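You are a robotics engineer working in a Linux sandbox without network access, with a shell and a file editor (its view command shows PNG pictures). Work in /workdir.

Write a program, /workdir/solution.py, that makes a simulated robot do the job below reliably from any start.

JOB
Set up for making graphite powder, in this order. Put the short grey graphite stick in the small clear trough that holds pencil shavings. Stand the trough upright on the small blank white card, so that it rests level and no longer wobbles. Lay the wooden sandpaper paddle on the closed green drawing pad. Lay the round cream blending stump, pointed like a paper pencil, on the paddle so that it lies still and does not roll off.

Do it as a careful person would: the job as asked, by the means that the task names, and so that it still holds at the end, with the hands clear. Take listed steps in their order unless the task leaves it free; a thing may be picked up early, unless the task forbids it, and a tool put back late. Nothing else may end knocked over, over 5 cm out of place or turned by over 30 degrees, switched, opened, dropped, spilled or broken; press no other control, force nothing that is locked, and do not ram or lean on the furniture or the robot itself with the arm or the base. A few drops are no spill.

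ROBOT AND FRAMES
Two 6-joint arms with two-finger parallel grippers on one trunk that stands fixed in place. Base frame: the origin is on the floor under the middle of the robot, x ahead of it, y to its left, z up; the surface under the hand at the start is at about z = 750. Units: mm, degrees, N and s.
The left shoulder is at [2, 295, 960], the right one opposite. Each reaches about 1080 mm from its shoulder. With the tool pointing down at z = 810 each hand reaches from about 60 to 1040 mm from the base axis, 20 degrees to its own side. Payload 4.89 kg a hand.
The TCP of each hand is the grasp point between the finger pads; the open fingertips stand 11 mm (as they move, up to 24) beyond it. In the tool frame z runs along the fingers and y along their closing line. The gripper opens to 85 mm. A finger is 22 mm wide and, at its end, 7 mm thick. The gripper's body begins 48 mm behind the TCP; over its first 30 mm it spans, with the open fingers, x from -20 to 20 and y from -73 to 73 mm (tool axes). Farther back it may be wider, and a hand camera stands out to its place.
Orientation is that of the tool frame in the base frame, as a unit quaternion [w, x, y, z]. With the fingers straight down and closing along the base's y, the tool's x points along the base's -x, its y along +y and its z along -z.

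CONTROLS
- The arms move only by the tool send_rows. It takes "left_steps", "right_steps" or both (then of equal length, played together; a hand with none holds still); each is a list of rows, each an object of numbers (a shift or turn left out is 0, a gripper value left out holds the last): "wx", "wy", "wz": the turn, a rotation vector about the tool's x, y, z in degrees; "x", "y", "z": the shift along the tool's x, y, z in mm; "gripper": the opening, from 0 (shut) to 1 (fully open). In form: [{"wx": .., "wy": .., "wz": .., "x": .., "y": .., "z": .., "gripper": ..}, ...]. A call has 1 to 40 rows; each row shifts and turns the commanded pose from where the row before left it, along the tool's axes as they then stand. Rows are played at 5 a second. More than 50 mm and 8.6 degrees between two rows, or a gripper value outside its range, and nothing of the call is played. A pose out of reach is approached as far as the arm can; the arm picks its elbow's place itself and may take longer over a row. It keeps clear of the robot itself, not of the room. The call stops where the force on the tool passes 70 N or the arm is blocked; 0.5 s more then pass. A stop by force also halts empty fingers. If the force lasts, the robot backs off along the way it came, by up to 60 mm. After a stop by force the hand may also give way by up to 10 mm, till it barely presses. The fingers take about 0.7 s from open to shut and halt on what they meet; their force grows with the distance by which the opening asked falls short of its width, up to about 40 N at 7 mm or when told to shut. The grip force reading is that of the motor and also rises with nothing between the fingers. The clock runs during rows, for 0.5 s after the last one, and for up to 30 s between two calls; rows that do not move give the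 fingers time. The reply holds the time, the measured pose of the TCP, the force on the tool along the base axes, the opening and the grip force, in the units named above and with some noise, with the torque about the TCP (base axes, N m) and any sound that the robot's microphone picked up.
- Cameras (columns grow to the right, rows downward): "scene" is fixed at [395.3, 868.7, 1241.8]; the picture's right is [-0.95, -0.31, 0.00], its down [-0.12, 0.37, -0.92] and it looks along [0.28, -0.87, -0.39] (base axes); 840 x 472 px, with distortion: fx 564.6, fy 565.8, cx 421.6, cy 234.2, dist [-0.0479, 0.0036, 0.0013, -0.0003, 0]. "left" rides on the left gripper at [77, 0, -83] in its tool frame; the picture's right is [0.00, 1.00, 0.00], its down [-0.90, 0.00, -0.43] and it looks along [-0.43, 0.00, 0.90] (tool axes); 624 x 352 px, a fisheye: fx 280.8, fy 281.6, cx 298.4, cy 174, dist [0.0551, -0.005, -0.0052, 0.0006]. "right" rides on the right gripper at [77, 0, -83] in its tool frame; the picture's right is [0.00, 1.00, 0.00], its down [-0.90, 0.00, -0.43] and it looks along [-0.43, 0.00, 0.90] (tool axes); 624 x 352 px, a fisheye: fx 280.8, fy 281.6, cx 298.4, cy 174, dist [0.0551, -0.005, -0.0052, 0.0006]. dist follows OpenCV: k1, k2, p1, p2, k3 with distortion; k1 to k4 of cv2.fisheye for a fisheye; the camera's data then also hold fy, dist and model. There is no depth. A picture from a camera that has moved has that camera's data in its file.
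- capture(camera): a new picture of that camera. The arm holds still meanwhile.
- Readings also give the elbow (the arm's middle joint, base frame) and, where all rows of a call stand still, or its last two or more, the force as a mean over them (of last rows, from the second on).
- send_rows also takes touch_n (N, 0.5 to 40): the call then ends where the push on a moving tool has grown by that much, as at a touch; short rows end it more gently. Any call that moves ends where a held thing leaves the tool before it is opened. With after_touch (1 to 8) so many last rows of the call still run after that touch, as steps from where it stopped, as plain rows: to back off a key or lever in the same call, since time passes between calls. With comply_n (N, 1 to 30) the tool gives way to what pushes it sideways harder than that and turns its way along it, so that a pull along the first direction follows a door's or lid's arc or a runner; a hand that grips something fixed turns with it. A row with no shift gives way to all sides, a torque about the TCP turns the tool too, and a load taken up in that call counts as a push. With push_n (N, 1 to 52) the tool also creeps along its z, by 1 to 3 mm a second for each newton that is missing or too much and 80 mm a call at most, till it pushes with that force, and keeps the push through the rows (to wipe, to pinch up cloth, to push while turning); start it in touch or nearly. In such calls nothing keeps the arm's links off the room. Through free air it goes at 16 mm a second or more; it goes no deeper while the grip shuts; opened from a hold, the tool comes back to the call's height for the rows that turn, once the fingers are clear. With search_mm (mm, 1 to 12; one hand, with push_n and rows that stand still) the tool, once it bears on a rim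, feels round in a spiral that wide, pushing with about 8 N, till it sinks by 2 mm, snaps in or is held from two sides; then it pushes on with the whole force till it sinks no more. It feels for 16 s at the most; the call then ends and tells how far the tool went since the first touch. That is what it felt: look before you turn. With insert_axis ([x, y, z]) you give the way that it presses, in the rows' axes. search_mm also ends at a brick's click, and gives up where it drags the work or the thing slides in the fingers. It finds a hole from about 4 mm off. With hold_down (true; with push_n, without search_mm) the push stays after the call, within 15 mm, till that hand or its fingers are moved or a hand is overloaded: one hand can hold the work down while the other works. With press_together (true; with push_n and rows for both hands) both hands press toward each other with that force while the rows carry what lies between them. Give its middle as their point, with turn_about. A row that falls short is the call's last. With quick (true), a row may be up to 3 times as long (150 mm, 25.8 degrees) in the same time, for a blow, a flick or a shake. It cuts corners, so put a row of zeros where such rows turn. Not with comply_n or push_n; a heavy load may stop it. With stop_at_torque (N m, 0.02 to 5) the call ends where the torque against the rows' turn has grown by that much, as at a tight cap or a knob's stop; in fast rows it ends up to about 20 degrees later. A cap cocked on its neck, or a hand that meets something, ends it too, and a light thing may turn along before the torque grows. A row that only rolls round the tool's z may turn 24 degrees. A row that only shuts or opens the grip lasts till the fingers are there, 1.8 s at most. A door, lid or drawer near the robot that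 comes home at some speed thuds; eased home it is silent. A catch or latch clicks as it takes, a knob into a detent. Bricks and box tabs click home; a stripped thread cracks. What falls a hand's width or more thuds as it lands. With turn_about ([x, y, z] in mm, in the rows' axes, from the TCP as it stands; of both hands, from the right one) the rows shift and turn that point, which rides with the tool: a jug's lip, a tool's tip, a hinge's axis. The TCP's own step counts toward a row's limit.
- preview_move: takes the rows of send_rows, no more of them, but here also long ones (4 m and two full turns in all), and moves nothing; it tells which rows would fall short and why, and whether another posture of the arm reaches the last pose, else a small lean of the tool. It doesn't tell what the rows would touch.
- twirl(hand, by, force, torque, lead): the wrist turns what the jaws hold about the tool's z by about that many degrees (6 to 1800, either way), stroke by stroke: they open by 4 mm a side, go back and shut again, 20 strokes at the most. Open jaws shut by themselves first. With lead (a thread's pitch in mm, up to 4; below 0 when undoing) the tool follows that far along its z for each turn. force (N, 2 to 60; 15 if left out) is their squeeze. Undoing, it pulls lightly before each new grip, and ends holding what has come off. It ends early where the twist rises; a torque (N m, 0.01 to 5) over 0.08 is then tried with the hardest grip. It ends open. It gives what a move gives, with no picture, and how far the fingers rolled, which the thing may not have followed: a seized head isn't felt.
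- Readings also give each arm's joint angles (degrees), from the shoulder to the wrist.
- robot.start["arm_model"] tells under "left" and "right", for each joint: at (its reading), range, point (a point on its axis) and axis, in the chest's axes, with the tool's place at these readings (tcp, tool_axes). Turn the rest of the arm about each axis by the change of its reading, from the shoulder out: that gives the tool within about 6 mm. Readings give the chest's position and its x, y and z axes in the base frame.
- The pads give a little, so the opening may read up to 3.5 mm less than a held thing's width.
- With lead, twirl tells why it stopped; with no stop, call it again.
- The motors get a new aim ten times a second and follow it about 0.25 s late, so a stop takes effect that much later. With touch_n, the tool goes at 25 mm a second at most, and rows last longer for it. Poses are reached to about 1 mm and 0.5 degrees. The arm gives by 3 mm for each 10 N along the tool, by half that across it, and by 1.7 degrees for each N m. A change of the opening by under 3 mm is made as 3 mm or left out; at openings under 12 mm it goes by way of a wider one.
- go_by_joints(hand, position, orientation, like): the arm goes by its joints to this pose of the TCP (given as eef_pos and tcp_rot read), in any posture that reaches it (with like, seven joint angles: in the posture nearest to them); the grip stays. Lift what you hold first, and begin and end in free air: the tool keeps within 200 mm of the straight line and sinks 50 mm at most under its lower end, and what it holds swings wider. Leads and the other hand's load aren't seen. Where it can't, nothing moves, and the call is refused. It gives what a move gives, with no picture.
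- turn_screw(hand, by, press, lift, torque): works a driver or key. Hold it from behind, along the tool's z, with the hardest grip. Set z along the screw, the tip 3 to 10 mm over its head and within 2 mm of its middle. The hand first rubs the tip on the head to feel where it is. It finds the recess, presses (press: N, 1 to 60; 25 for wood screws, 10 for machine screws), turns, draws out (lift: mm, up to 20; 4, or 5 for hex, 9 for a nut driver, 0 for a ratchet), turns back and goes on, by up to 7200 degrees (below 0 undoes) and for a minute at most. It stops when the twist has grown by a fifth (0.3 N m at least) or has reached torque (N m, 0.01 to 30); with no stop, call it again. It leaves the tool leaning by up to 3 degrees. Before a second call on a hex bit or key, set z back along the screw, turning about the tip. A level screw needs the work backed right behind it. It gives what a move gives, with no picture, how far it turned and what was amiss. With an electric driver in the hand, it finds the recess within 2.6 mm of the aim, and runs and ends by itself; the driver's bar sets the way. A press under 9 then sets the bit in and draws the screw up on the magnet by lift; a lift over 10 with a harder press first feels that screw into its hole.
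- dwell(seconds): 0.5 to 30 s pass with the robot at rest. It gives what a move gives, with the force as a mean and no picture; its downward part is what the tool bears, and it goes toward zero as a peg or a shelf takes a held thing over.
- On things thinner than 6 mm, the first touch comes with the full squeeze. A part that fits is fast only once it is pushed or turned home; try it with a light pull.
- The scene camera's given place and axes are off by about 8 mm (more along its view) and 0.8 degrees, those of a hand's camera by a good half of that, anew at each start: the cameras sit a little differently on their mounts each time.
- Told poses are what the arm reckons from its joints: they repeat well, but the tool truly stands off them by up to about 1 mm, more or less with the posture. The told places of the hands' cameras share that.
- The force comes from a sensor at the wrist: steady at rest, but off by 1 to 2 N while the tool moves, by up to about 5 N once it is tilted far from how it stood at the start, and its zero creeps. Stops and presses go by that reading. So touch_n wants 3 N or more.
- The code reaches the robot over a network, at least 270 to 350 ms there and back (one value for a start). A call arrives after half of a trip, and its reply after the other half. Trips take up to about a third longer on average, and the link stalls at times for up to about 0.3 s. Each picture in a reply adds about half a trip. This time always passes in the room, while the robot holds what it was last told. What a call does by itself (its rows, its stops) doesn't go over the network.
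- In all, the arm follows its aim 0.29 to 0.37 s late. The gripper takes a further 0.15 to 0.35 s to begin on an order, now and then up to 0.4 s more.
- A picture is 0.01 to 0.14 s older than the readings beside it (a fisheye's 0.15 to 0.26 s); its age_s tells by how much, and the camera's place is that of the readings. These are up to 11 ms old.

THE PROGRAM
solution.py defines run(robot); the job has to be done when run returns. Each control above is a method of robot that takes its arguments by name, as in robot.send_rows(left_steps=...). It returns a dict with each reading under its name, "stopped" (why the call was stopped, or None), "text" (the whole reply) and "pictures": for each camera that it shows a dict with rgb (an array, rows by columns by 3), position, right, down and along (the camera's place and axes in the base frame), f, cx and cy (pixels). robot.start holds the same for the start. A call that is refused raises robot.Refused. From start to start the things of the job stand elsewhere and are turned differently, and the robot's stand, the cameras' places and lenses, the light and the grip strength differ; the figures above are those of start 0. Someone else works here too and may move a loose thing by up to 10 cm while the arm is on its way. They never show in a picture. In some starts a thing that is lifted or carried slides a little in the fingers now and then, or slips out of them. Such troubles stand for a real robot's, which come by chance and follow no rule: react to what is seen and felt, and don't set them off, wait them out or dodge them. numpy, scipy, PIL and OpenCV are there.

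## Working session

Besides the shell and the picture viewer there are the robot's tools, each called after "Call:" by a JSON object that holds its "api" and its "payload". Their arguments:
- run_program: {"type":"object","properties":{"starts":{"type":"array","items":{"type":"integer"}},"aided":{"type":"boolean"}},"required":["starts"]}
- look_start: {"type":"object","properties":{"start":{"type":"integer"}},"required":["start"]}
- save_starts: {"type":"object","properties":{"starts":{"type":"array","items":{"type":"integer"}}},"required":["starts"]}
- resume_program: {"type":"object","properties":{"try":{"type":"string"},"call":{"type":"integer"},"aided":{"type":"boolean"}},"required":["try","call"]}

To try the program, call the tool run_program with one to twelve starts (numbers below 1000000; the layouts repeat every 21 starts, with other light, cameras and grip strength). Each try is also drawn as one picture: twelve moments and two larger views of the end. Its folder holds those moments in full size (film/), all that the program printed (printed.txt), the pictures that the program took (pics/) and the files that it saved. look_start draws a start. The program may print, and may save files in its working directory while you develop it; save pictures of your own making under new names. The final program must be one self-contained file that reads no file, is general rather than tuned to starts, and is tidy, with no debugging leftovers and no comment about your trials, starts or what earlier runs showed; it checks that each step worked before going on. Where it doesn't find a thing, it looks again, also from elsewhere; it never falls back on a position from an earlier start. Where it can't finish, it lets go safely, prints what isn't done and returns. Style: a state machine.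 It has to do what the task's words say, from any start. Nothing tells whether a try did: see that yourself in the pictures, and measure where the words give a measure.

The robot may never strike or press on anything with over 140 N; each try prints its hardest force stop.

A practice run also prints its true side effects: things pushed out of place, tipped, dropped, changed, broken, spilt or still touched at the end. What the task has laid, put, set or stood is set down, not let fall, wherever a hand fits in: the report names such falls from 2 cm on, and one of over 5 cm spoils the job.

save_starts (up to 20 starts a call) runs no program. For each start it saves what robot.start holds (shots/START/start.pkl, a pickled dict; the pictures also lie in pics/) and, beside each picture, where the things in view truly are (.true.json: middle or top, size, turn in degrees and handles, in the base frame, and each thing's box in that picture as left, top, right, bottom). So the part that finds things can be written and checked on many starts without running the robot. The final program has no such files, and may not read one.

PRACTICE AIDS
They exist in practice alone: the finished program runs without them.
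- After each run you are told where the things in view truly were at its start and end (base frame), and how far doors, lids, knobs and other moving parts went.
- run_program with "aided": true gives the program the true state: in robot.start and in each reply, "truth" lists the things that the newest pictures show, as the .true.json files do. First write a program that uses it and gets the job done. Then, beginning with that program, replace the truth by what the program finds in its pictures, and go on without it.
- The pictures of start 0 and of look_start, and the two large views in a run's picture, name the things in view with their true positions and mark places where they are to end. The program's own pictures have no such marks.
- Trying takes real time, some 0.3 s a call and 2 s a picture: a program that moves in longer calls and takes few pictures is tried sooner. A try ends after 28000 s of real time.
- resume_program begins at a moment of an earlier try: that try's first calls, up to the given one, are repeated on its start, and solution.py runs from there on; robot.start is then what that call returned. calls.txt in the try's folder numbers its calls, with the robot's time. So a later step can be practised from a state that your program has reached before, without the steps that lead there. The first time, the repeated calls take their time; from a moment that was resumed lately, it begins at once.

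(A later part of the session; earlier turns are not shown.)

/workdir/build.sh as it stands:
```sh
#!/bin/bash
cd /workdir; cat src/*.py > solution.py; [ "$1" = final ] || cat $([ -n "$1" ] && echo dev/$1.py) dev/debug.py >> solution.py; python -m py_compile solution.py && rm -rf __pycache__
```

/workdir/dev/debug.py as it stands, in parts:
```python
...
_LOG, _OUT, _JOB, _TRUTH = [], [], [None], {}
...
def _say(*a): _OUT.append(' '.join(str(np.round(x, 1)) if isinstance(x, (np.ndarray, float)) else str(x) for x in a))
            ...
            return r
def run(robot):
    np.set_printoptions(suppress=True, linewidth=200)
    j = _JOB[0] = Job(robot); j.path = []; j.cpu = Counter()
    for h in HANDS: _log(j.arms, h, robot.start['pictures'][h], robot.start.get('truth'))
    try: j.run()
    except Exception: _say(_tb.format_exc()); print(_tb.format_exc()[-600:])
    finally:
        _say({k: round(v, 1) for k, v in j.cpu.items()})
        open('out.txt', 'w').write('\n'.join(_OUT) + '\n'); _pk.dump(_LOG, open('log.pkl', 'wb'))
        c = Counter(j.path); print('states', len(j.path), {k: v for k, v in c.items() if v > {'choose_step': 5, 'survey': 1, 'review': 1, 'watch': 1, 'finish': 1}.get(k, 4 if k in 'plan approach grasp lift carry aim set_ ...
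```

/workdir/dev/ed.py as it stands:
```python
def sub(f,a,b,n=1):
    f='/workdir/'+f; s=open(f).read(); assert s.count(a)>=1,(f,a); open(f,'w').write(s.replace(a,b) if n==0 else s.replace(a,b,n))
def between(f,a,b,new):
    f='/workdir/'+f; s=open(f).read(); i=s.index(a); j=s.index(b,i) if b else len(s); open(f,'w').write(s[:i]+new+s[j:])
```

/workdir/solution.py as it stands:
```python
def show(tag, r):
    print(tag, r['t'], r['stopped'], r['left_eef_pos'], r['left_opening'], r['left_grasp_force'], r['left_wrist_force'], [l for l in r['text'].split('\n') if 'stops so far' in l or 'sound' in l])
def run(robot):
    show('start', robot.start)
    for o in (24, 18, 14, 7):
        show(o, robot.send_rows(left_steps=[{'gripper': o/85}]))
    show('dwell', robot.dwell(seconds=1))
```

```bash
cd /workdir && cat > /tmp/e.py <<'E'
import sys; sys.path.insert(0,'dev')
from ed import *
sub('dev/debug.py','def run(robot):\n','''class _Spy:
    def __init__(self, robot): self._r, self._last, self._n = robot, '', 0
    def __getattr__(self, n):
        f = getattr(self._r, n)
        if n not in ('send_rows', 'dwell', 'capture'): return f
        def g(**k):
            r = f(**k); self._n += 1
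            s = ''.join(l for l in r['text'].split('\\n') if 'stops so far' in l)
            if s and s != self._last: _say('    FORCESTOP call', self._n, 't', r['t'], s, r['stopped'], {a: (b if not isinstance(b, list) else len(b)) for a, b in k.items()}); print('FORCESTOP', self._n, getattr(_JOB[0], 'now', ''), s)
            self._last = s or self._last
            for l in r['text'].split('\\n'):
                if 'sound' in l or 'heard' in l: _say('    SOUND', l)
            return r
        return g
def run(robot):
    robot = _Spy(robot)
''')
E
python /tmp/e.py; ./build.sh; sed -n 14,76p runs/015_start30/out.txt | cut -c1-260
```

```text
    grip right 27.0 -> 27.1 0.1 err [ 0.1  0.2 -0.6 -0.1  0.1  0.1] F [0.3, 0.4, -0.5]
    move right ok [ 524.  -319.5  845.8  -77.6    0.     0. ] top 1020.0 err [ 0.2 -0.5 -0.6  0.1 -0.1  0.1]  
    see graphite stick 1 s0.92 m0.22 v1.00 [ 524.3 -319.4  102.4] err [ 0.5 -0.4 -0.6]
grasp graphite stick t 61.4 pic 17
    grip right 3.0 -> 6.9 7.8 err [ 0.7 -0.5  0.2  0.1 -0.1  0.1] F [0.2, 0.5, -0.1]
lift graphite stick t 74.9 pic 17
aim graphite stick t 76.6 pic 17
    move right ok [ 555.9 -487.5  797.8  -72.4    0.     0. ] top 797.8 err [-0.  -0.7  0.4 -0.1 -0.1  0.1]  
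    see shavings trough 1 s0.55 m0.02 v1.00 [ 649.  -435.4  318.8] err [-1.9 -0.   0.8]
carry graphite stick t 79.4 pic 18
    move right ok [ 649.  -435.4  825.8 -161.2    0.     0. ] top 825.8 err [0.6 0.  0.5 0.1 0.  0.2]  
set_down graphite stick t 84.5 pic 18
    move right SHORT [ 649.  -435.4  774.8 -161.2    0.     0. ] top 774.8 err [ 0.7 -0.5  5.1  0.2 -0.1  0.4] stopped in row 10 (right hand): the force on the tool changed by as much as was asked; the commanded pose now  [0.0, 0.1, -0.5]
    grip right 15.0 -> 14.5 0.0 err [ 0.1 -0.1  0.1 -0.   0.  -0.5] F [0.3, 0.6, -1.2]
verify graphite stick t 97.1 pic 18
    grip right 85.0 -> 85.1 0.0 err [ 0.2 -0.5  0.2 -0.2 -0.  -0.1] F [0.1, 0.8, -0.5]
    see shavings trough 1 s0.75 m0.25 v0.87 [ 650.8 -436.1  318.8] err [-0.1  0.7  0.8]
    see graphite stick 1 s0.99 m0.22 v1.00 [ 650.7 -436.2 -341. ] err [ 0.6 -0.4  0. ]
choose_step graphite stick t 100.9 pic 19
plan shavings trough t 100.9 pic 19
    plan right u 0 open 78 cost 2.0 5.9 [ 650.8 -436.1  784.5  -41.2    0.    -0. ] [510.7 -98.1 786.5 -38.8   0.    0. ] 
approach shavings trough t 100.9 pic 19
    grip right 78.0 -> 78.0 0.1 err [ 0.2 -0.5  0.2 -0.2 -0.  -0.1] F [0.3, 1.0, -0.3]
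    move right ok [ 650.8 -436.1  854.5  -41.2    0.     0. ] top 854.5 err [-0.1 -0.2 -0.5 -0.4 -0.1 -0. ]  
    see shavings trough 1 s0.72 m0.21 v0.86 [ 649.9 -436.2  317.1] err [-0.8  0.  -0.9]
grasp shavings trough t 109.0 pic 20
    grip right 54.0 -> 58.4 18.5 err [ 0.3 -0.   0.2 -0.2 -0.1 -0.1] F [0.2, 1.0, 0.1]
lift shavings trough t 119.0 pic 20
aim shavings trough t 120.7 pic 20
    move right ok [592.1 -28.9 804.5 -38.8   0.    0. ] top 805.5 err [ 1.  -0.4  1.8 -0.3 -0.4  0.2]  
    see white card 1 s0.87 m0.18 v0.84 [507.2 -94.4 125.9] err [ 0.4 -0.5 -0.1]
carry shavings trough t 125.9 pic 21
    move right ok [511.1 -97.5 804.5 -39.1   0.    0. ] top 804.5 err [ 0.9  0.1  2.4 -0.  -0.4  0.2]  
set_down shavings trough t 129.0 pic 21
    move right SHORT [511.1 -97.5 781.5 -39.1   0.    0. ] top 781.5 err [ 0.7  0.3  5.2 -0.  -0.4  0.2] stopped in row 12 (right hand): the force on the tool changed by as much as was asked; the commanded pose now  [0.1, 0.7, -0.3]
    grip right 66.0 -> 66.5 0.0 err [ 0.  -0.1  0.   0.   0.   0. ] F [0.5, 0.3, -0.8]
verify shavings trough t 140.3 pic 21
    grip right 85.0 -> 85.1 0.0 err [ 0.   0.4 -0.1 -0.  -0.   0. ] F [0.3, 0.5, -1.2]
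    see white card 1 s0.84 m0.19 v0.75 [507.  -94.8 126.2] err [ 0.1 -0.1  0.2]
    see shavings trough 1 s0.65 m0.13 v0.87 [512.  -97.  -37.7] err [0.  0.2 0.3]
choose_step shavings trough t 143.7 pic 22
plan sandpaper paddle t 143.7 pic 22
    plan right u 15 open 52 cost 0.0 9.4 [ 685.2 -229.7  774.8   -7.9    0.     0. ] [570.2 155.4 784.8 -29.2   0.    0. ] 
approach sandpaper paddle t 143.7 pic 22
    grip right 52.0 -> 52.4 0.2 err [ 0.   0.4 -0.1 -0.  -0.   0. ] F [0.3, 0.3, -1.3]
    move right ok [ 685.2 -229.7  844.8   -7.9    0.     0. ] top 856.5 err [-0.3 -1.3  0.2 -0.1  0.2 -0.1]  
    see sandpaper paddle 1 s0.88 m0.21 v0.94 [ 669.7 -227.5  352.1] err [-1.4  0.3  0.1]
grasp sandpaper paddle t 151.3 pic 23
    grip right 28.0 -> 31.5 18.0 err [-0.2 -0.4  1.6 -0.1  0.1 -0.1] F [0.0, 0.1, -0.5]
lift sandpaper paddle t 161.3 pic 23
aim sandpaper paddle t 163.0 pic 23
    move right ok [536.3  54.  802.8 -29.2   0.    0. ] top 826.8 err [-0.3 -0.4  0.6 -0.1  0.2  0.2]  
    see drawing pad 1 s0.66 m0.13 v0.51 [554.3 168.1 120.8] err [-0.1 -0.3 -0.2]
carry sandpaper paddle t 168.2 pic 24
    move right ok [570.4 155.6 802.8 -29.2   0.    0. ] top 802.8 err [-0.3  0.2  0.4 -0.1  0.2  0.2]  
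set_down sandpaper paddle t 171.3 pic 24
    move right SHORT [570.4 155.6 779.8 -29.2   0.    0. ] top 779.8 err [ 0.2  0.4  6.6 -0.1  0.2  0.1] stopped in row 9 (right hand): the force on the tool changed by as much as was asked; the commanded pose now l [-0.2, 0.7, -0.1]
    grip right 40.0 -> 40.5 0.1 err [ 0.   0.  -0.1 -0.  -0.   0.1] F [-0.2, 0.8, -0.6]
verify sandpaper paddle t 182.3 pic 24
    grip right 85.0 -> 84.9 0.2 err [-0.4  0.  -0.1 -0.1 -0.1 -0.3] F [0.4, 0.9, -0.9]
    see drawing pad 1 s0.70 m0.12 v0.72 [554.3 168.1 120.8] err [-0.1 -0.3 -0.2]
    see sandpaper paddle 1 s0.80 m0.12 v0.94 [556.5 164.4 -29.6] err [-2.9  0.  -0.6]
choose_step sandpaper paddle t 186.1 pic 25
```

Call:
{"api": "run_program", "payload": {"starts": [30,22], "aided": true}}

```text
start 30: the program ran to its end; ended at 293 s after 116 calls; force stops 0; side effects: none; picture: runs/019_start30/film.png
truly, at the start (base frame, mm): graphite stick middle [524.0, -320.0, 753.0], turned 13.0 degrees; shavings tray middle [643.0, -430.0, 769.0], turned -132.0 degrees; small mount board middle [507.0, -95.0, 751.0], turned 126.0 degrees; sandpaper lead pointer middle [671.0, -228.0, 754.0], turned -8.0 degrees; drawing pad middle [554.0, 168.0, 755.0], turned 31.0 degrees; blending stump middle [1004.0, 385.0, 755.0], turned 174.0 degrees; sharpener crank middle [675.0, -626.0, 830.0], turned to 90.0 degrees (shut 0.0, open 360.0); drawing pencil middle [848.0, 54.0, 753.0], turned -1.0 degrees; drawing pencil middle [857.0, 170.0, 754.0], turned 71.0 degrees; drawing pencil middle [853.0, 46.0, 753.0], turned -1.0 degrees; drawing pencil middle [855.0, 39.0, 753.0], turned -1.0 degrees; block eraser middle [800.0, -75.0, 756.0], turned 10.0 degrees; shading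 study middle [880.0, -395.0, 751.0], turned -2.0 degrees; sketch sheet middle [875.0, 208.0, 750.0], its own corners [[726.0, 313.0, 750.0], [727.0, 103.0, 750.0], [1024.0, 103.0, 750.0], [1023.0, 313.0, 750.0]], 100% lying open
truly, at the end (base frame, mm): graphite stick middle [512.0, -97.0, 760.0], turned -69.0 degrees; shavings tray middle [504.0, -92.0, 771.0], turned -128.0 degrees; small mount board middle [507.0, -95.0, 751.0], turned 126.0 degrees; sandpaper lead pointer middle [558.0, 162.0, 764.0], turned -29.0 degrees; drawing pad middle [554.0, 168.0, 755.0], turned 31.0 degrees; blending stump middle [580.0, 150.0, 774.0], turned 151.0 degrees; sharpener crank middle [675.0, -626.0, 830.0], turned to 90.0 degrees (shut 0.0, open 360.0)
truly, parts that move: sharpener crank turns from 0 (shut) to 360 (open) degrees: 90 at the start, 90 to 90 on the way, 90 at the end; lamp switch turns from -9 (shut) to 9 (open) degrees: 9 at the start, 9 to 9 on the way, 9 at the end; lamp arm turns from 0 (shut) to -70 (open) degrees: -0 at the start, -0 to -0 on the way, -0 at the end; left desk drawer slides from 0 (shut) to 330 (open) mm: 0 at the start, 0 to 0 on the way, 0 at the end; right desk drawer slides from 0 (shut) to 330 (open) mm: 0 at the start, 0 to 0 on the way, 0 at the end; eraser button slides from 0 (shut) to 2 (open) mm: -0 at the start, -0 to -0 on the way, -0 at the end; eraser nib turns from 0 (shut) to 360 (open) degrees: -0 at the start, -0 to -0 on the way, -0 at the end; spray button slides from 0 (shut) to 6 (open) mm: -0 at the start, -0 to -0 on the way, -0 at the end
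Done: stick in the trough, trough on the card, paddle on the pad, stump on the paddle.
states 41 {} pics 32

start 22: the program ran to its end; ended at 377 s after 155 calls; force stops 0; side effects: none; picture: runs/019_start22/film.png
truly, at the start (base frame, mm): graphite stick middle [651.0, -456.0, 753.0], turned -109.0 degrees; shavings tray middle [531.0, -334.0, 769.0], turned 60.0 degrees; small mount board middle [592.0, -129.0, 751.0], turned 28.0 degrees; sandpaper lead pointer middle [970.0, -260.0, 754.0], turned -85.0 degrees; drawing pad middle [530.0, 376.0, 755.0], turned 148.0 degrees; blending stump middle [866.0, 532.0, 755.0], turned -161.0 degrees; drawing pencil middle [807.0, 120.0, 754.0], turned 71.0 degrees; sketch sheet middle [825.0, 158.0, 750.0], its own corners [[676.0, 262.0, 750.0], [677.0, 52.0, 750.0], [974.0, 53.0, 750.0], [973.0, 263.0, 750.0]], 100% lying open; sharpener crank middle [625.0, -677.0, 830.0], turned to 90.0 degrees (shut 0.0, open 360.0); drawing pencil middle [798.0, 4.0, 753.0], turned -1.0 degrees; drawing pencil middle [803.0, -4.0, 753.0], turned -1.0 degrees; drawing pencil middle [805.0, -12.0, 753.0], turned -1.0 degrees; shading study middle [830.0, -445.0, 751.0], turned -2.0 degrees
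truly, at the end (base frame, mm): graphite stick middle [588.0, -128.0, 760.0], turned -18.0 degrees; shavings tray middle [598.0, -128.0, 771.0], turned 103.0 degrees; small mount board middle [592.0, -129.0, 751.0], turned 28.0 degrees; sandpaper lead pointer middle [530.0, 381.0, 764.0], turned -92.0 degrees; drawing pad middle [530.0, 376.0, 755.0], turned 148.0 degrees; blending stump middle [527.0, 345.0, 774.0], turned -93.0 degrees; sharpener crank middle [625.0, -677.0, 830.0], turned to 90.0 degrees (shut 0.0, open 360.0); sponge middle [650.0, 850.0, 766.0]
truly, parts that move: sharpener crank turns from 0 (shut) to 360 (open) degrees: 90 at the start, 90 to 90 on the way, 90 at the end; lamp arm turns from 0 (shut) to -70 (open) degrees: -0 at the start, -0 to -0 on the way, -0 at the end; lamp switch turns from -9 (shut) to 9 (open) degrees: 9 at the start, 9 to 9 on the way, 9 at the end; lamp head turns from 0 (shut) to 45 (open) degrees: -0 at the start, -0 to -0 on the way, -0 at the end; eraser button slides from 0 (shut) to 2 (open) mm: -0 at the start, -0 to -0 on the way, -0 at the end; eraser nib turns from 0 (shut) to 360 (open) degrees: -0 at the start, -0 to -0 on the way, -0 at the end; spray button slides from 0 (shut) to 6 (open) mm: -0 at the start, -0 to -0 on the way, -0 at the end
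Done: stick in the trough, trough on the card, paddle on the pad, stump on the paddle.
states 54 {'choose_step': 7, 'plan': 7, 'approach': 5, 'grasp': 5, 'lift': 5, 'inspect': 1, 'draw_out': 1, 'search_near': 2, 'recover': 1} pics 39
```

```bash
cd /workdir && awk '{printf "%s:%s%s ", $1,$2,($4=="send_rows"?"":substr($4,1,1))}' runs/015_start30/calls.txt | cut -c1-1100; cat > solution.py <<'E'
def run(robot):
    print(robot.start['t'], [l for l in robot.start['text'].split('\n') if 'stops so far' in l])
E
```

```text
1:3.9 2:4.2c 3:4.7c 4:8.8 5:9.2c 6:9.7c 7:13.8 8:14.1c 9:14.7c 10:18.8 11:19.1c 12:19.6c 13:23.8 14:24.1c 15:24.6c 16:28.7 17:29.1c 18:29.6c 19:33.7 20:34.0c 21:34.5c 22:56.1 23:58.0 24:61.4 25:61.8c 26:63.5 27:67.2 28:69.0 29:74.9 30:76.6 31:79.4 32:79.7c 33:84.5 34:87.7 35:90.5 36:92.2 37:93.6d 38:95.3 39:97.1 40:99.1 41:100.9d 42:101.3c 43:103.9 44:109.0 45:109.4c 46:111.3 47:115.0 48:116.7 49:119.0 50:120.7 51:125.9 52:126.3c 53:129.0 54:130.7 55:134.0 56:135.5 57:136.9d 58:138.6 59:140.3 60:141.9 61:143.7d 62:144.1c 63:148.2 64:151.3 65:151.7c 66:153.6 67:157.3 68:159.2 69:161.3 70:163.0 71:168.2 72:168.5c 73:171.3 74:173.1 75:175.8 76:177.5 77:178.9d 78:180.6 79:182.3 80:184.2 81:186.1d 82:186.4c 83:196.8 84:198.7 85:206.2 86:206.6c 87:208.5 88:212.3 89:214.0 90:219.9 91:221.7 92:226.7 93:227.0c 94:230.4 95:232.2 96:234.5 97:236.5 98:238.1 99:239.4d 100:241.1 101:242.9 102:245.0 103:246.8d 104:247.2c 105:255.1 106:261.5 107:262.6 108:262.9c 109:270.3 110:276.0 111:277.1 112:277.5c 113:280.8d 114:281.1c 115:287.0d 116:287.3c 117:294.1 
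```

Call:
{"api": "resume_program", "payload": {"try": "015_start30", "call": 35}}

```text
start 30: the program ran to its end; ended at 91 s after 0 calls; force stops 0; side effects: graphite stick is still touched; picture: runs/020_start30/film.png
truly, at the start (base frame, mm): graphite stick middle [524.0, -320.0, 753.0], turned 13.0 degrees; shavings tray middle [643.0, -430.0, 769.0], turned -132.0 degrees; small mount board middle [507.0, -95.0, 751.0], turned 126.0 degrees; sandpaper lead pointer middle [671.0, -228.0, 754.0], turned -8.0 degrees; drawing pad middle [554.0, 168.0, 755.0], turned 31.0 degrees; blending stump middle [1004.0, 385.0, 755.0], turned 174.0 degrees; sharpener crank middle [675.0, -626.0, 830.0], turned to 90.0 degrees (shut 0.0, open 360.0); drawing pencil middle [848.0, 54.0, 753.0], turned -1.0 degrees; drawing pencil middle [857.0, 170.0, 754.0], turned 71.0 degrees; drawing pencil middle [853.0, 46.0, 753.0], turned -1.0 degrees; drawing pencil middle [855.0, 39.0, 753.0], turned -1.0 degrees; block eraser middle [800.0, -75.0, 756.0], turned 10.0 degrees; shading study middle [880.0, -395.0, 751.0], turned -2.0 degrees; sketch sheet middle [875.0, 208.0, 750.0], its own corners [[726.0, 313.0, 750.0], [727.0, 103.0, 750.0], [1024.0, 103.0, 750.0], [1023.0, 313.0, 750.0]], 100% lying open
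truly, at the end (base frame, mm): graphite stick middle [650.0, -436.0, 758.0], turned -71.0 degrees; shavings tray middle [643.0, -430.0, 769.0], turned -132.0 degrees; small mount board middle [507.0, -95.0, 751.0], turned 126.0 degrees; sandpaper lead pointer middle [671.0, -228.0, 754.0], turned -8.0 degrees; drawing pad middle [554.0, 168.0, 755.0], turned 31.0 degrees; blending stump middle [1004.0, 385.0, 755.0], turned 174.0 degrees; sharpener crank middle [675.0, -626.0, 830.0], turned to 90.0 degrees (shut 0.0, open 360.0); shading study middle [880.0, -395.0, 751.0], turned -2.0 degrees; right desk drawer middle [650.0, -170.0, 654.0], slid to 0.0 (shut 0.0, open 330.0); battery eraser middle [834.0, -144.0, 759.0], turned -6.0 degrees; eraser button middle [854.0, -146.0, 769.0], slid to -0.0 (shut 0.0, open 2.0); eraser nib middle [895.0, -151.0, 759.0], turned to -0.0 degrees (shut 0.0, open 360.0); block eraser middle [800.0, -75.0, 756.0], turned 10.0 degrees
truly, parts that move: sharpener crank turns from 0 (shut) to 360 (open) degrees: 90 at the start, 90 to 90 on the way, 90 at the end; right desk drawer slides from 0 (shut) to 330 (open) mm: 0 at the start, 0 to 0 on the way, 0 at the end; eraser button slides from 0 (shut) to 2 (open) mm: -0 at the start, -0 to -0 on the way, -0 at the end; eraser nib turns from 0 (shut) to 360 (open) degrees: -0 at the start, -0 to -0 on the way, -0 at the end
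90.5 []
```

Call:
{"api": "resume_program", "payload": {"try": "015_start30", "call": 79}}

```text
start 30: the program ran to its end; ended at 182 s after 0 calls; force stops 1, the hardest at 70 N; side effects: none; picture: runs/021_start30/film.png
truly, at the start (base frame, mm): graphite stick middle [524.0, -320.0, 753.0], turned 13.0 degrees; shavings tray middle [643.0, -430.0, 769.0], turned -132.0 degrees; small mount board middle [507.0, -95.0, 751.0], turned 126.0 degrees; sandpaper lead pointer middle [671.0, -228.0, 754.0], turned -8.0 degrees; drawing pad middle [554.0, 168.0, 755.0], turned 31.0 degrees; blending stump middle [1004.0, 385.0, 755.0], turned 174.0 degrees; sharpener crank middle [675.0, -626.0, 830.0], turned to 90.0 degrees (shut 0.0, open 360.0); drawing pencil middle [848.0, 54.0, 753.0], turned -1.0 degrees; drawing pencil middle [857.0, 170.0, 754.0], turned 71.0 degrees; drawing pencil middle [853.0, 46.0, 753.0], turned -1.0 degrees; drawing pencil middle [855.0, 39.0, 753.0], turned -1.0 degrees; block eraser middle [800.0, -75.0, 756.0], turned 10.0 degrees; shading study middle [880.0, -395.0, 751.0], turned -2.0 degrees; sketch sheet middle [875.0, 208.0, 750.0], its own corners [[726.0, 313.0, 750.0], [727.0, 103.0, 750.0], [1024.0, 103.0, 750.0], [1023.0, 313.0, 750.0]], 100% lying open
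truly, at the end (base frame, mm): graphite stick middle [512.0, -98.0, 760.0], turned -68.0 degrees; shavings tray middle [504.0, -91.0, 771.0], turned -128.0 degrees; small mount board middle [507.0, -95.0, 751.0], turned 126.0 degrees; sandpaper lead pointer middle [559.0, 163.0, 764.0], turned -29.0 degrees; drawing pad middle [554.0, 168.0, 755.0], turned 31.0 degrees; blending stump middle [1004.0, 385.0, 755.0], turned 174.0 degrees; drawing pencil middle [857.0, 170.0, 754.0], turned 71.0 degrees; drawing pencil middle [848.0, 54.0, 753.0], turned -1.0 degrees; drawing pencil middle [853.0, 46.0, 753.0], turned -1.0 degrees; drawing pencil middle [855.0, 39.0, 753.0], turned -1.0 degrees; sketch sheet middle [875.0, 208.0, 750.0], its own corners [[726.0, 313.0, 750.0], [727.0, 103.0, 750.0], [1024.0, 103.0, 750.0], [1023.0, 313.0, 750.0]], 100% lying open; block eraser middle [800.0, -75.0, 756.0], turned 10.0 degrees; paper slip middle [922.0, 95.0, 750.0], its own corners [[950.0, 101.0, 750.0], [893.0, 100.0, 750.0], [893.0, 90.0, 750.0], [950.0, 90.0, 750.0]], 100% lying open; yellow artificial flower bunch middle [944.0, 70.0, 782.0], turned -90.0 degrees; right desk drawer middle [650.0, -170.0, 654.0], slid to 0.0 (shut 0.0, open 330.0); blue artificial flower bunch middle [947.0, 58.0, 784.0], turned -90.0 degrees
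truly, parts that move: sharpener crank turns from 0 (shut) to 360 (open) degrees: 90 at the start, 90 to 90 on the way, 90 at the end; right desk drawer slides from 0 (shut) to 330 (open) mm: 0 at the start, 0 to 0 on the way, 0 at the end; eraser button slides from 0 (shut) to 2 (open) mm: -0 at the start, -0 to -0 on the way, -0 at the end; eraser nib turns from 0 (shut) to 360 (open) degrees: -0 at the start, -0 to -0 on the way, -0 at the end
182.3 ['stops so far: 1, the hardest at 70 N']
```

Call:
{"api": "resume_program", "payload": {"try": "015_start30", "call": 56}}

```text
start 30: the program ran to its end; ended at 136 s after 0 calls; force stops 0; side effects: none; picture: runs/022_start30/film.png
truly, at the start (base frame, mm): graphite stick middle [524.0, -320.0, 753.0], turned 13.0 degrees; shavings tray middle [643.0, -430.0, 769.0], turned -132.0 degrees; small mount board middle [507.0, -95.0, 751.0], turned 126.0 degrees; sandpaper lead pointer middle [671.0, -228.0, 754.0], turned -8.0 degrees; drawing pad middle [554.0, 168.0, 755.0], turned 31.0 degrees; blending stump middle [1004.0, 385.0, 755.0], turned 174.0 degrees; sharpener crank middle [675.0, -626.0, 830.0], turned to 90.0 degrees (shut 0.0, open 360.0); drawing pencil middle [848.0, 54.0, 753.0], turned -1.0 degrees; drawing pencil middle [857.0, 170.0, 754.0], turned 71.0 degrees; drawing pencil middle [853.0, 46.0, 753.0], turned -1.0 degrees; drawing pencil middle [855.0, 39.0, 753.0], turned -1.0 degrees; block eraser middle [800.0, -75.0, 756.0], turned 10.0 degrees; shading study middle [880.0, -395.0, 751.0], turned -2.0 degrees; sketch sheet middle [875.0, 208.0, 750.0], its own corners [[726.0, 313.0, 750.0], [727.0, 103.0, 750.0], [1024.0, 103.0, 750.0], [1023.0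, 313.0, 750.0]], 100% lying open
truly, at the end (base frame, mm): graphite stick middle [512.0, -98.0, 760.0], turned -68.0 degrees; shavings tray middle [504.0, -91.0, 771.0], turned -128.0 degrees; small mount board middle [507.0, -95.0, 751.0], turned 126.0 degrees; sandpaper lead pointer middle [671.0, -228.0, 754.0], turned -8.0 degrees; drawing pad middle [554.0, 168.0, 755.0], turned 31.0 degrees; blending stump middle [1004.0, 385.0, 755.0], turned 174.0 degrees; right desk drawer middle [650.0, -170.0, 654.0], slid to 0.0 (shut 0.0, open 330.0); block eraser middle [800.0, -75.0, 756.0], turned 10.0 degrees; battery eraser middle [834.0, -144.0, 759.0], turned -6.0 degrees; eraser button middle [854.0, -146.0, 769.0], slid to -0.0 (shut 0.0, open 2.0); drawing pencil middle [848.0, 54.0, 753.0], turned -1.0 degrees; drawing pencil middle [855.0, 39.0, 753.0], turned -1.0 degrees; drawing pencil middle [853.0, 46.0, 753.0], turned -1.0 degrees; eraser nib middle [895.0, -151.0, 759.0], turned to -0.0 degrees (shut 0.0, open 360.0); kneaded eraser middle [915.0, -70.0, 756.0]; drawing pencil middle [857.0, 170.0, 754.0], turned 71.0 degrees
truly, parts that move: sharpener crank turns from 0 (shut) to 360 (open) degrees: 90 at the start, 90 to 90 on the way, 90 at the end; right desk drawer slides from 0 (shut) to 330 (open) mm: 0 at the start, 0 to 0 on the way, 0 at the end; eraser button slides from 0 (shut) to 2 (open) mm: -0 at the start, -0 to -0 on the way, -0 at the end; eraser nib turns from 0 (shut) to 360 (open) degrees: -0 at the start, -0 to -0 on the way, -0 at the end
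135.5 []
```

Call:
{"api": "resume_program", "payload": {"try": "015_start30", "call": 70}}

```text
start 30: the program ran to its end; ended at 163 s after 0 calls; force stops 1, the hardest at 70 N; side effects: sand block is still touched; picture: runs/023_start30/film.png
truly, at the start (base frame, mm): graphite stick middle [524.0, -320.0, 753.0], turned 13.0 degrees; shavings tray middle [643.0, -430.0, 769.0], turned -132.0 degrees; small mount board middle [507.0, -95.0, 751.0], turned 126.0 degrees; sandpaper lead pointer middle [671.0, -228.0, 754.0], turned -8.0 degrees; drawing pad middle [554.0, 168.0, 755.0], turned 31.0 degrees; blending stump middle [1004.0, 385.0, 755.0], turned 174.0 degrees; sharpener crank middle [675.0, -626.0, 830.0], turned to 90.0 degrees (shut 0.0, open 360.0); drawing pencil middle [848.0, 54.0, 753.0], turned -1.0 degrees; drawing pencil middle [857.0, 170.0, 754.0], turned 71.0 degrees; drawing pencil middle [853.0, 46.0, 753.0], turned -1.0 degrees; drawing pencil middle [855.0, 39.0, 753.0], turned -1.0 degrees; block eraser middle [800.0, -75.0, 756.0], turned 10.0 degrees; shading study middle [880.0, -395.0, 751.0], turned -2.0 degrees; sketch sheet middle [875.0, 208.0, 750.0], its own corners [[726.0, 313.0, 750.0], [727.0, 103.0, 750.0], [1024.0, 103.0, 750.0], [1023.0, 313.0, 750.0]], 100% lying open
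truly, at the end (base frame, mm): graphite stick middle [512.0, -98.0, 760.0], turned -68.0 degrees; shavings tray middle [504.0, -91.0, 771.0], turned -128.0 degrees; small mount board middle [507.0, -95.0, 751.0], turned 126.0 degrees; sandpaper lead pointer middle [671.0, -228.0, 772.0], turned -8.0 degrees; drawing pad middle [554.0, 168.0, 755.0], turned 31.0 degrees; blending stump middle [1004.0, 385.0, 755.0], turned 174.0 degrees; right desk drawer middle [650.0, -170.0, 654.0], slid to 0.0 (shut 0.0, open 330.0); battery eraser middle [834.0, -144.0, 759.0], turned -6.0 degrees; eraser button middle [854.0, -146.0, 769.0], slid to -0.0 (shut 0.0, open 2.0); block eraser middle [800.0, -75.0, 756.0], turned 10.0 degrees; eraser nib middle [895.0, -151.0, 759.0], turned to -0.0 degrees (shut 0.0, open 360.0); shading study middle [880.0, -395.0, 751.0], turned -2.0 degrees; kneaded eraser middle [915.0, -70.0, 756.0]; drawing pencil middle [855.0, 39.0, 753.0], turned -1.0 degrees; drawing pencil middle [853.0, 46.0, 753.0], turned -1.0 degrees; drawing pencil middle [848.0, 54.0, 753.0], turned -1.0 degrees
truly, parts that move: sharpener crank turns from 0 (shut) to 360 (open) degrees: 90 at the start, 90 to 90 on the way, 90 at the end; right desk drawer slides from 0 (shut) to 330 (open) mm: 0 at the start, 0 to 0 on the way, 0 at the end; eraser button slides from 0 (shut) to 2 (open) mm: -0 at the start, -0 to -0 on the way, -0 at the end; eraser nib turns from 0 (shut) to 360 (open) degrees: -0 at the start, -0 to -0 on the way, -0 at the end
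163.0 ['stops so far: 1, the hardest at 70 N']
```

Call:
{"api": "resume_program", "payload": {"try": "015_start30", "call": 68}}

```text
start 30: the program ran to its end; ended at 159 s after 0 calls; force stops 0; side effects: none; picture: runs/024_start30/film.png
truly, at the start (base frame, mm): graphite stick middle [524.0, -320.0, 753.0], turned 13.0 degrees; shavings tray middle [643.0, -430.0, 769.0], turned -132.0 degrees; small mount board middle [507.0, -95.0, 751.0], turned 126.0 degrees; sandpaper lead pointer middle [671.0, -228.0, 754.0], turned -8.0 degrees; drawing pad middle [554.0, 168.0, 755.0], turned 31.0 degrees; blending stump middle [1004.0, 385.0, 755.0], turned 174.0 degrees; sharpener crank middle [675.0, -626.0, 830.0], turned to 90.0 degrees (shut 0.0, open 360.0); drawing pencil middle [848.0, 54.0, 753.0], turned -1.0 degrees; drawing pencil middle [857.0, 170.0, 754.0], turned 71.0 degrees; drawing pencil middle [853.0, 46.0, 753.0], turned -1.0 degrees; drawing pencil middle [855.0, 39.0, 753.0], turned -1.0 degrees; block eraser middle [800.0, -75.0, 756.0], turned 10.0 degrees; shading study middle [880.0, -395.0, 751.0], turned -2.0 degrees; sketch sheet middle [875.0, 208.0, 750.0], its own corners [[726.0, 313.0, 750.0], [727.0, 103.0, 750.0], [1024.0, 103.0, 750.0], [1023.0, 313.0, 750.0]], 100% lying open
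truly, at the end (base frame, mm): graphite stick middle [512.0, -98.0, 760.0], turned -68.0 degrees; shavings tray middle [504.0, -91.0, 771.0], turned -128.0 degrees; small mount board middle [507.0, -95.0, 751.0], turned 126.0 degrees; sandpaper lead pointer middle [671.0, -228.0, 754.0], turned -8.0 degrees; drawing pad middle [554.0, 168.0, 755.0], turned 31.0 degrees; blending stump middle [1004.0, 385.0, 755.0], turned 174.0 degrees; right desk drawer middle [650.0, -170.0, 654.0], slid to 0.0 (shut 0.0, open 330.0); battery eraser middle [834.0, -144.0, 759.0], turned -6.0 degrees; eraser button middle [854.0, -146.0, 769.0], slid to -0.0 (shut 0.0, open 2.0); block eraser middle [800.0, -75.0, 756.0], turned 10.0 degrees; eraser nib middle [895.0, -151.0, 759.0], turned to -0.0 degrees (shut 0.0, open 360.0); shading study middle [880.0, -395.0, 751.0], turned -2.0 degrees; kneaded eraser middle [915.0, -70.0, 756.0]; drawing pencil middle [855.0, 39.0, 753.0], turned -1.0 degrees; drawing pencil middle [853.0, 46.0, 753.0], turned -1.0 degrees; drawing pencil middle [848.0, 54.0, 753.0], turned -1.0 degrees
truly, parts that move: sharpener crank turns from 0 (shut) to 360 (open) degrees: 90 at the start, 90 to 90 on the way, 90 at the end; right desk drawer slides from 0 (shut) to 330 (open) mm: 0 at the start, 0 to 0 on the way, 0 at the end; eraser button slides from 0 (shut) to 2 (open) mm: -0 at the start, -0 to -0 on the way, -0 at the end; eraser nib turns from 0 (shut) to 360 (open) degrees: -0 at the start, -0 to -0 on the way, -0 at the end
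159.2 []
```

```bash
cd /workdir && cat > solution.py <<'E'
def show(tag, r):
    print(tag, r['t'], r['stopped'], r['right_eef_pos'], r['right_opening'], r['right_grasp_force'], r['right_wrist_force'], [l for l in r['text'].split('\n') if 'stops so far' in l or 'sound' in l])
def run(robot):
    show('start', robot.start)
    r = robot.send_rows(right_steps=[{'gripper': 28/85}]); show('grip', r); print(r['text'][:900])
    show('lift', robot.send_rows(right_steps=[{'z': -6}]*3+[{}]))
E
```

```text
(no output)
```

Call:
{"api": "resume_program", "payload": {"try": "015_start30", "call": 68}}

```text
start 30: the program ran to its end; ended at 163 s after 2 calls; force stops 1, the hardest at 70 N; side effects: sand block is still touched; picture: runs/025_start30/film.png
truly, at the start (base frame, mm): graphite stick middle [524.0, -320.0, 753.0], turned 13.0 degrees; shavings tray middle [643.0, -430.0, 769.0], turned -132.0 degrees; small mount board middle [507.0, -95.0, 751.0], turned 126.0 degrees; sandpaper lead pointer middle [671.0, -228.0, 754.0], turned -8.0 degrees; drawing pad middle [554.0, 168.0, 755.0], turned 31.0 degrees; blending stump middle [1004.0, 385.0, 755.0], turned 174.0 degrees; sharpener crank middle [675.0, -626.0, 830.0], turned to 90.0 degrees (shut 0.0, open 360.0); drawing pencil middle [848.0, 54.0, 753.0], turned -1.0 degrees; drawing pencil middle [857.0, 170.0, 754.0], turned 71.0 degrees; drawing pencil middle [853.0, 46.0, 753.0], turned -1.0 degrees; drawing pencil middle [855.0, 39.0, 753.0], turned -1.0 degrees; block eraser middle [800.0, -75.0, 756.0], turned 10.0 degrees; shading study middle [880.0, -395.0, 751.0], turned -2.0 degrees; sketch sheet middle [875.0, 208.0, 750.0], its own corners [[726.0, 313.0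, 750.0], [727.0, 103.0, 750.0], [1024.0, 103.0, 750.0], [1023.0, 313.0, 750.0]], 100% lying open
truly, at the end (base frame, mm): graphite stick middle [512.0, -98.0, 760.0], turned -68.0 degrees; shavings tray middle [504.0, -91.0, 771.0], turned -128.0 degrees; small mount board middle [507.0, -95.0, 751.0], turned 126.0 degrees; sandpaper lead pointer middle [671.0, -228.0, 772.0], turned -8.0 degrees; drawing pad middle [554.0, 168.0, 755.0], turned 31.0 degrees; blending stump middle [1004.0, 385.0, 755.0], turned 174.0 degrees; right desk drawer middle [650.0, -170.0, 654.0], slid to 0.0 (shut 0.0, open 330.0); battery eraser middle [834.0, -144.0, 759.0], turned -6.0 degrees; eraser button middle [854.0, -146.0, 769.0], slid to -0.0 (shut 0.0, open 2.0); block eraser middle [800.0, -75.0, 756.0], turned 10.0 degrees; eraser nib middle [895.0, -151.0, 759.0], turned to -0.0 degrees (shut 0.0, open 360.0); shading study middle [880.0, -395.0, 751.0], turned -2.0 degrees; kneaded eraser middle [915.0, -70.0, 756.0]; drawing pencil middle [855.0, 39.0, 753.0], turned -1.0 degrees; drawing pencil middle [853.0, 46.0, 753.0], turned -1.0 degrees; drawing pencil middle [848.0, 54.0, 753.0], turned -1.0 degrees
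truly, parts that move: sharpener crank turns from 0 (shut) to 360 (open) degrees: 90 at the start, 90 to 90 on the way, 90 at the end; right desk drawer slides from 0 (shut) to 330 (open) mm: 0 at the start, 0 to 0 on the way, 0 at the end; eraser button slides from 0 (shut) to 2 (open) mm: -0 at the start, -0 to -0 on the way, -0 at the end; eraser nib turns from 0 (shut) to 360 (open) degrees: -0 at the start, -0 to -0 on the way, -0 at the end
start 159.2 None [684.3, -230.1, 775.9] 52.4 0.1 [0.4, 0.5, 0.1] []
grip 161.3 stopped in row 1 (right hand): the force on the tool passed its limit at 70 N (the readings are from after the stop); the commanded pose is now the measured one [684.1, -230.0, 776.4] 31.5 17.4 [0.0, 0.1, -0.5] ['stops so far: 1, the hardest at 70 N']
t: 161.3
left_eef_pos: [360.4, 599.8, 998.9]
left_tcp_rot: [0.002, -0.172, 0.985, -0.001]
left_wrist_force: [1.0, -0.6, -0.1]
left_mean force: [0.27, -0.3, -0.4]
left_wrist_torque: [0.08, 0.13, -0.01]
left_opening: 85.1
left_grasp_force: 0.1
left_joint angles: [-53.6, -20.9, 0.0, 128.2, 107.3, 89.8, -33.8]
left_elbow: [-24.1, 294.0, 1357.1]
right_eef_pos: [684.1, -230.0, 776.4]
right_tcp_rot: [0.001, 0.07, 0.998, -0.001]
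right_wrist_force: [0.0, 0.1, -0.5]
right_mean force: [0.35, 0.51, 0.57]
right_wrist_torque: [-0.02, 0.0, -0.01]
right_opening: 31.5
right_grasp_force: 17.4
right_joint angles: [5.1, 37.9, 0.0, 97.1, 135.1, 90.2, 13.1]
right_elbow: [319.0, -390.1, 1295.1]
right joints allow a turn about the tool's z of: [160.0, -180.0]
chest position: [-0.0, -0.1, 960.1]
chest axes: [[1.0, 0.0, 0.0], [0.0, 1.0, 0.0], [0.0, 0.0, 1.0]]
stops so far: 1, the hardest at 70 N
stopped in row 1 
lift 163.0 None [684.0, -229.9, 794.1] 31.5 17.6 [-0.4, 0.3, -1.2] ['stops so far: 1, the hardest at 70 N']
```

```bash
cd /workdir && cat > solution.py <<'E'
def show(tag, r):
    print(tag, r['t'], (r['stopped'] or '')[:20], r['right_eef_pos'], r['right_opening'], r['right_grasp_force'], r['right_wrist_force'], r['right_wrist_torque'], [l[14:] for l in r['text'].split('\n') if 'stops so far' in l or 'sound' in l])
def g(robot, *os):
    show(os, robot.send_rows(right_steps=[{'gripper': o/85} for o in os]))
def run(robot):
    show('start', robot.start)
    for o in (44, 38, 35, 28): g(robot, o)
    for i in range(3):
        g(robot, 52); g(robot, 28)
    g(robot, 52)
    show('down', robot.send_rows(right_steps=[{'z': 1.5},{}]))
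    for i in range(2):
        g(robot, 28); g(robot, 52)
    show('up', robot.send_rows(right_steps=[{'z': -3.5},{}]))
    for i in range(2):
        g(robot, 28); g(robot, 52)
E
```

```text
(no output)
```

Call:
{"api": "resume_program", "payload": {"try": "015_start30", "call": 68}}

```text
start 30: the program ran to its end; ended at 205 s after 21 calls; force stops 0; side effects: none; picture: runs/026_start30/film.png
truly, at the start (base frame, mm): graphite stick middle [524.0, -320.0, 753.0], turned 13.0 degrees; shavings tray middle [643.0, -430.0, 769.0], turned -132.0 degrees; small mount board middle [507.0, -95.0, 751.0], turned 126.0 degrees; sandpaper lead pointer middle [671.0, -228.0, 754.0], turned -8.0 degrees; drawing pad middle [554.0, 168.0, 755.0], turned 31.0 degrees; blending stump middle [1004.0, 385.0, 755.0], turned 174.0 degrees; sharpener crank middle [675.0, -626.0, 830.0], turned to 90.0 degrees (shut 0.0, open 360.0); drawing pencil middle [848.0, 54.0, 753.0], turned -1.0 degrees; drawing pencil middle [857.0, 170.0, 754.0], turned 71.0 degrees; drawing pencil middle [853.0, 46.0, 753.0], turned -1.0 degrees; drawing pencil middle [855.0, 39.0, 753.0], turned -1.0 degrees; block eraser middle [800.0, -75.0, 756.0], turned 10.0 degrees; shading study middle [880.0, -395.0, 751.0], turned -2.0 degrees; sketch sheet middle [875.0, 208.0, 750.0], its own corners [[726.0, 313.0, 750.0], [727.0, 103.0, 750.0], [1024.0, 103.0, 750.0], [1023.0, 313.0, 750.0]], 100% lying open
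truly, at the end (base frame, mm): graphite stick middle [512.0, -98.0, 760.0], turned -68.0 degrees; shavings tray middle [504.0, -91.0, 771.0], turned -128.0 degrees; small mount board middle [507.0, -95.0, 751.0], turned 126.0 degrees; sandpaper lead pointer middle [671.0, -228.0, 754.0], turned -8.0 degrees; drawing pad middle [554.0, 168.0, 755.0], turned 31.0 degrees; blending stump middle [1004.0, 385.0, 755.0], turned 174.0 degrees; right desk drawer middle [650.0, -170.0, 654.0], slid to 0.0 (shut 0.0, open 330.0); battery eraser middle [834.0, -144.0, 759.0], turned -6.0 degrees; eraser button middle [854.0, -146.0, 769.0], slid to -0.0 (shut 0.0, open 2.0); block eraser middle [800.0, -75.0, 756.0], turned 10.0 degrees; eraser nib middle [895.0, -151.0, 759.0], turned to -0.0 degrees (shut 0.0, open 360.0); shading study middle [880.0, -395.0, 751.0], turned -2.0 degrees; kneaded eraser middle [915.0, -70.0, 756.0]; drawing pencil middle [855.0, 39.0, 753.0], turned -1.0 degrees; drawing pencil middle [853.0, 46.0, 753.0], turned -1.0 degrees; drawing pencil middle [848.0, 54.0, 753.0], turned -1.0 degrees
truly, parts that move: sharpener crank turns from 0 (shut) to 360 (open) degrees: 90 at the start, 90 to 90 on the way, 90 at the end; right desk drawer slides from 0 (shut) to 330 (open) mm: 0 at the start, 0 to 0 on the way, 0 at the end; eraser button slides from 0 (shut) to 2 (open) mm: -0 at the start, -0 to -0 on the way, -0 at the end; eraser nib turns from 0 (shut) to 360 (open) degrees: -0 at the start, -0 to -0 on the way, -0 at the end
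start 159.2  [684.3, -230.1, 775.9] 52.4 0.1 [0.4, 0.5, 0.1] [-0.07, 0.06, 0.01] []
(44,) 160.8  [684.3, -230.1, 776.0] 44.4 0.2 [0.6, 0.7, -0.4] [-0.09, 0.09, 0.02] []
(38,) 162.1  [684.3, -230.1, 776.0] 38.4 0.1 [0.8, 0.3, -0.3] [-0.04, 0.11, 0.02] []
(35,) 163.8  [684.3, -230.1, 776.0] 35.2 0.0 [0.8, 0.4, 0.0] [-0.05, 0.11, 0.02] []
(28,) 165.3  [684.3, -230.1, 776.4] 32.0 18.3 [0.8, 0.9, -0.3] [-0.12, 0.11, 0.01] []
(52,) 167.2  [684.3, -230.0, 776.1] 51.5 0.3 [0.8, 1.1, -0.2] [-0.14, 0.12, 0.0] []
(28,) 169.6  [684.4, -230.1, 776.3] 31.5 18.9 [0.2, 0.1, 2.1] [-0.01, 0.0, 0.0] []
(52,) 171.3  [684.3, -230.2, 775.1] 52.4 0.1 [0.3, 0.6, 0.0] [-0.08, 0.03, -0.02] []
(28,) 173.7  [684.4, -230.2, 775.2] 32.0 18.3 [0.3, 0.5, 0.4] [-0.07, 0.02, -0.02] []
(52,) 175.2  [684.4, -230.2, 775.2] 52.0 0.1 [0.3, 0.3, -0.1] [-0.04, 0.05, -0.02] []
(28,) 177.6  [684.4, -230.2, 775.2] 32.0 18.7 [0.3, 0.9, 0.2] [-0.14, 0.0, -0.02] []
(52,) 179.1  [684.4, -230.2, 775.2] 52.0 0.0 [0.6, 0.7, 0.2] [-0.11, 0.08, -0.02] []
down 180.4  [684.6, -230.1, 774.4] 52.0 0.0 [0.5, 0.5, 0.1] [-0.09, 0.07, -0.03] []
(28,) 182.8  [684.6, -230.1, 774.5] 32.0 18.4 [0.0, 0.6, 0.0] [-0.1, 0.03, -0.02] []
(52,) 184.5  [684.6, -230.1, 774.5] 52.0 0.1 [0.2, 0.5, -0.2] [-0.09, 0.03, -0.03] []
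(28,) 186.8  [684.6, -230.1, 774.6] 32.0 18.7 [-0.4, 0.5, 1.1] [-0.1, -0.02, -0.02] []
(52,) 188.5  [684.6, -230.1, 774.6] 52.0 0.0 [-0.1, 0.5, -0.2] [-0.09, -0.01, -0.02] []
up 189.8  [684.5, -230.1, 777.6] 52.0 0.1 [0.3, 0.5, 0.3] [-0.08, 0.05, -0.03] []
(28,) 195.8  [684.5, -230.1, 777.5] 30.8 5.3 [0.3, 0.6, -0.2] [-0.09, 0.05, -0.03] []
(52,) 197.3  [684.5, -230.1, 777.5] 51.5 0.0 [0.2, 0.6, 0.1] [-0.1, 0.03, -0.03] []
(28,) 203.2  [684.5, -230.1, 777.6] 30.8 5.9 [0.4, 0.5, 0.4] [-0.09, 0.05, -0.03] []
(52,) 204.9  [684.5, -230.1, 777.5] 52.9 0.1 [0.6, 0.6, -0.2] [-0.1, 0.09, -0.03] []
```

```bash
cd /workdir && cat > solution.py <<'E'
def show(tag, r):
    print(tag, r['t'], (r['stopped'] or '')[:20], r['right_eef_pos'][2], r['right_opening'], r['right_grasp_force'], r['right_wrist_force'][2], [l[14:] for l in r['text'].split('\n') if 'stops so far' in l or 'sound' in l])
def g(robot, *os):
    show(os, robot.send_rows(right_steps=[{'gripper': o/85} for o in os]))
def run(robot):
    show('start', robot.start)
    for i in range(4):
        g(robot, 3); robot.send_rows(right_steps=[{'gripper': 27/85}])
        show('down', robot.send_rows(right_steps=[{'z': 1.0},{}]))
    show('touch', robot.send_rows(right_steps=[{'z': 0.5}]*12, touch_n=3))
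    for i in range(4):
        show('up', robot.send_rows(right_steps=[{'z': -1.5},{}]))
        g(robot, 3); robot.send_rows(right_steps=[{'gripper': 27/85}])
E
```

```text
(no output)
```

Call:
{"api": "resume_program", "payload": {"try": "015_start30", "call": 28}}

```text
start 30: the program ran to its end; ended at 142 s after 25 calls; force stops 0; side effects: none; picture: runs/027_start30/film.png
truly, at the start (base frame, mm): graphite stick middle [524.0, -320.0, 753.0], turned 13.0 degrees; shavings tray middle [643.0, -430.0, 769.0], turned -132.0 degrees; small mount board middle [507.0, -95.0, 751.0], turned 126.0 degrees; sandpaper lead pointer middle [671.0, -228.0, 754.0], turned -8.0 degrees; drawing pad middle [554.0, 168.0, 755.0], turned 31.0 degrees; blending stump middle [1004.0, 385.0, 755.0], turned 174.0 degrees; sharpener crank middle [675.0, -626.0, 830.0], turned to 90.0 degrees (shut 0.0, open 360.0); drawing pencil middle [848.0, 54.0, 753.0], turned -1.0 degrees; drawing pencil middle [857.0, 170.0, 754.0], turned 71.0 degrees; drawing pencil middle [853.0, 46.0, 753.0], turned -1.0 degrees; drawing pencil middle [855.0, 39.0, 753.0], turned -1.0 degrees; block eraser middle [800.0, -75.0, 756.0], turned 10.0 degrees; shading study middle [880.0, -395.0, 751.0], turned -2.0 degrees; sketch sheet middle [875.0, 208.0, 750.0], its own corners [[726.0, 313.0, 750.0], [727.0, 103.0, 750.0], [1024.0, 103.0, 750.0], [1023.0, 313.0, 750.0]], 100% lying open
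truly, at the end (base frame, mm): graphite stick middle [525.0, -320.0, 753.0], turned 12.0 degrees; shavings tray middle [643.0, -430.0, 769.0], turned -132.0 degrees; small mount board middle [507.0, -95.0, 751.0], turned 126.0 degrees; sandpaper lead pointer middle [671.0, -228.0, 754.0], turned -8.0 degrees; drawing pad middle [554.0, 168.0, 755.0], turned 31.0 degrees; blending stump middle [1004.0, 385.0, 755.0], turned 174.0 degrees; sharpener crank middle [675.0, -626.0, 830.0], turned to 90.0 degrees (shut 0.0, open 360.0); battery eraser middle [834.0, -144.0, 759.0], turned -6.0 degrees; shading study middle [880.0, -395.0, 751.0], turned -2.0 degrees; block eraser middle [800.0, -75.0, 756.0], turned 10.0 degrees; eraser button middle [854.0, -146.0, 769.0], slid to -0.0 (shut 0.0, open 2.0); eraser nib middle [895.0, -151.0, 759.0], turned to -0.0 degrees (shut 0.0, open 360.0)
truly, parts that move: sharpener crank turns from 0 (shut) to 360 (open) degrees: 90 at the start, 90 to 90 on the way, 90 at the end; lamp switch turns from -9 (shut) to 9 (open) degrees: 9 at the start, 9 to 9 on the way, 9 at the end; lamp arm turns from 0 (shut) to -70 (open) degrees: -0 at the start, -0 to -0 on the way, -0 at the end; eraser button slides from 0 (shut) to 2 (open) mm: -0 at the start, -0 to -0 on the way, -0 at the end; eraser nib turns from 0 (shut) to 360 (open) degrees: -0 at the start, -0 to -0 on the way, -0 at the end; spray button slides from 0 (shut) to 6 (open) mm: -0 at the start, -0 to -0 on the way, -0 at the end
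start 69.0  776.0 27.1 0.1 -0.2 []
(3,) 74.9  776.0 6.9 6.9 0.0 []
down 78.2  775.0 27.6 0.0 -0.3 []
(3,) 84.1  775.0 6.9 6.7 -0.3 []
down 87.0  774.1 26.5 0.1 -0.3 []
(3,) 93.0  774.6 6.9 6.1 1.4 []
down 96.0  773.7 26.9 0.1 1.9 []
(3,) 102.0  774.1 6.9 6.2 2.3 []
down 104.8  773.7 26.9 0.6 4.6 []
touch 106.5 stopped in row 4 (ri 773.7 26.9 0.0 -0.4 []
up 107.8  774.7 26.9 0.1 -0.7 []
(3,) 113.8  774.7 6.9 6.0 -0.3 []
up 116.6  776.6 26.5 0.0 -0.7 []
(3,) 122.6  776.6 6.9 6.5 -0.5 []
up 125.4  777.7 26.9 0.0 -0.3 []
(3,) 131.3  777.7 6.9 6.7 -0.2 []
up 134.4  780.1 26.9 0.0 -0.8 []
(3,) 140.3  781.1 1.6 0.4 2.0 []
```

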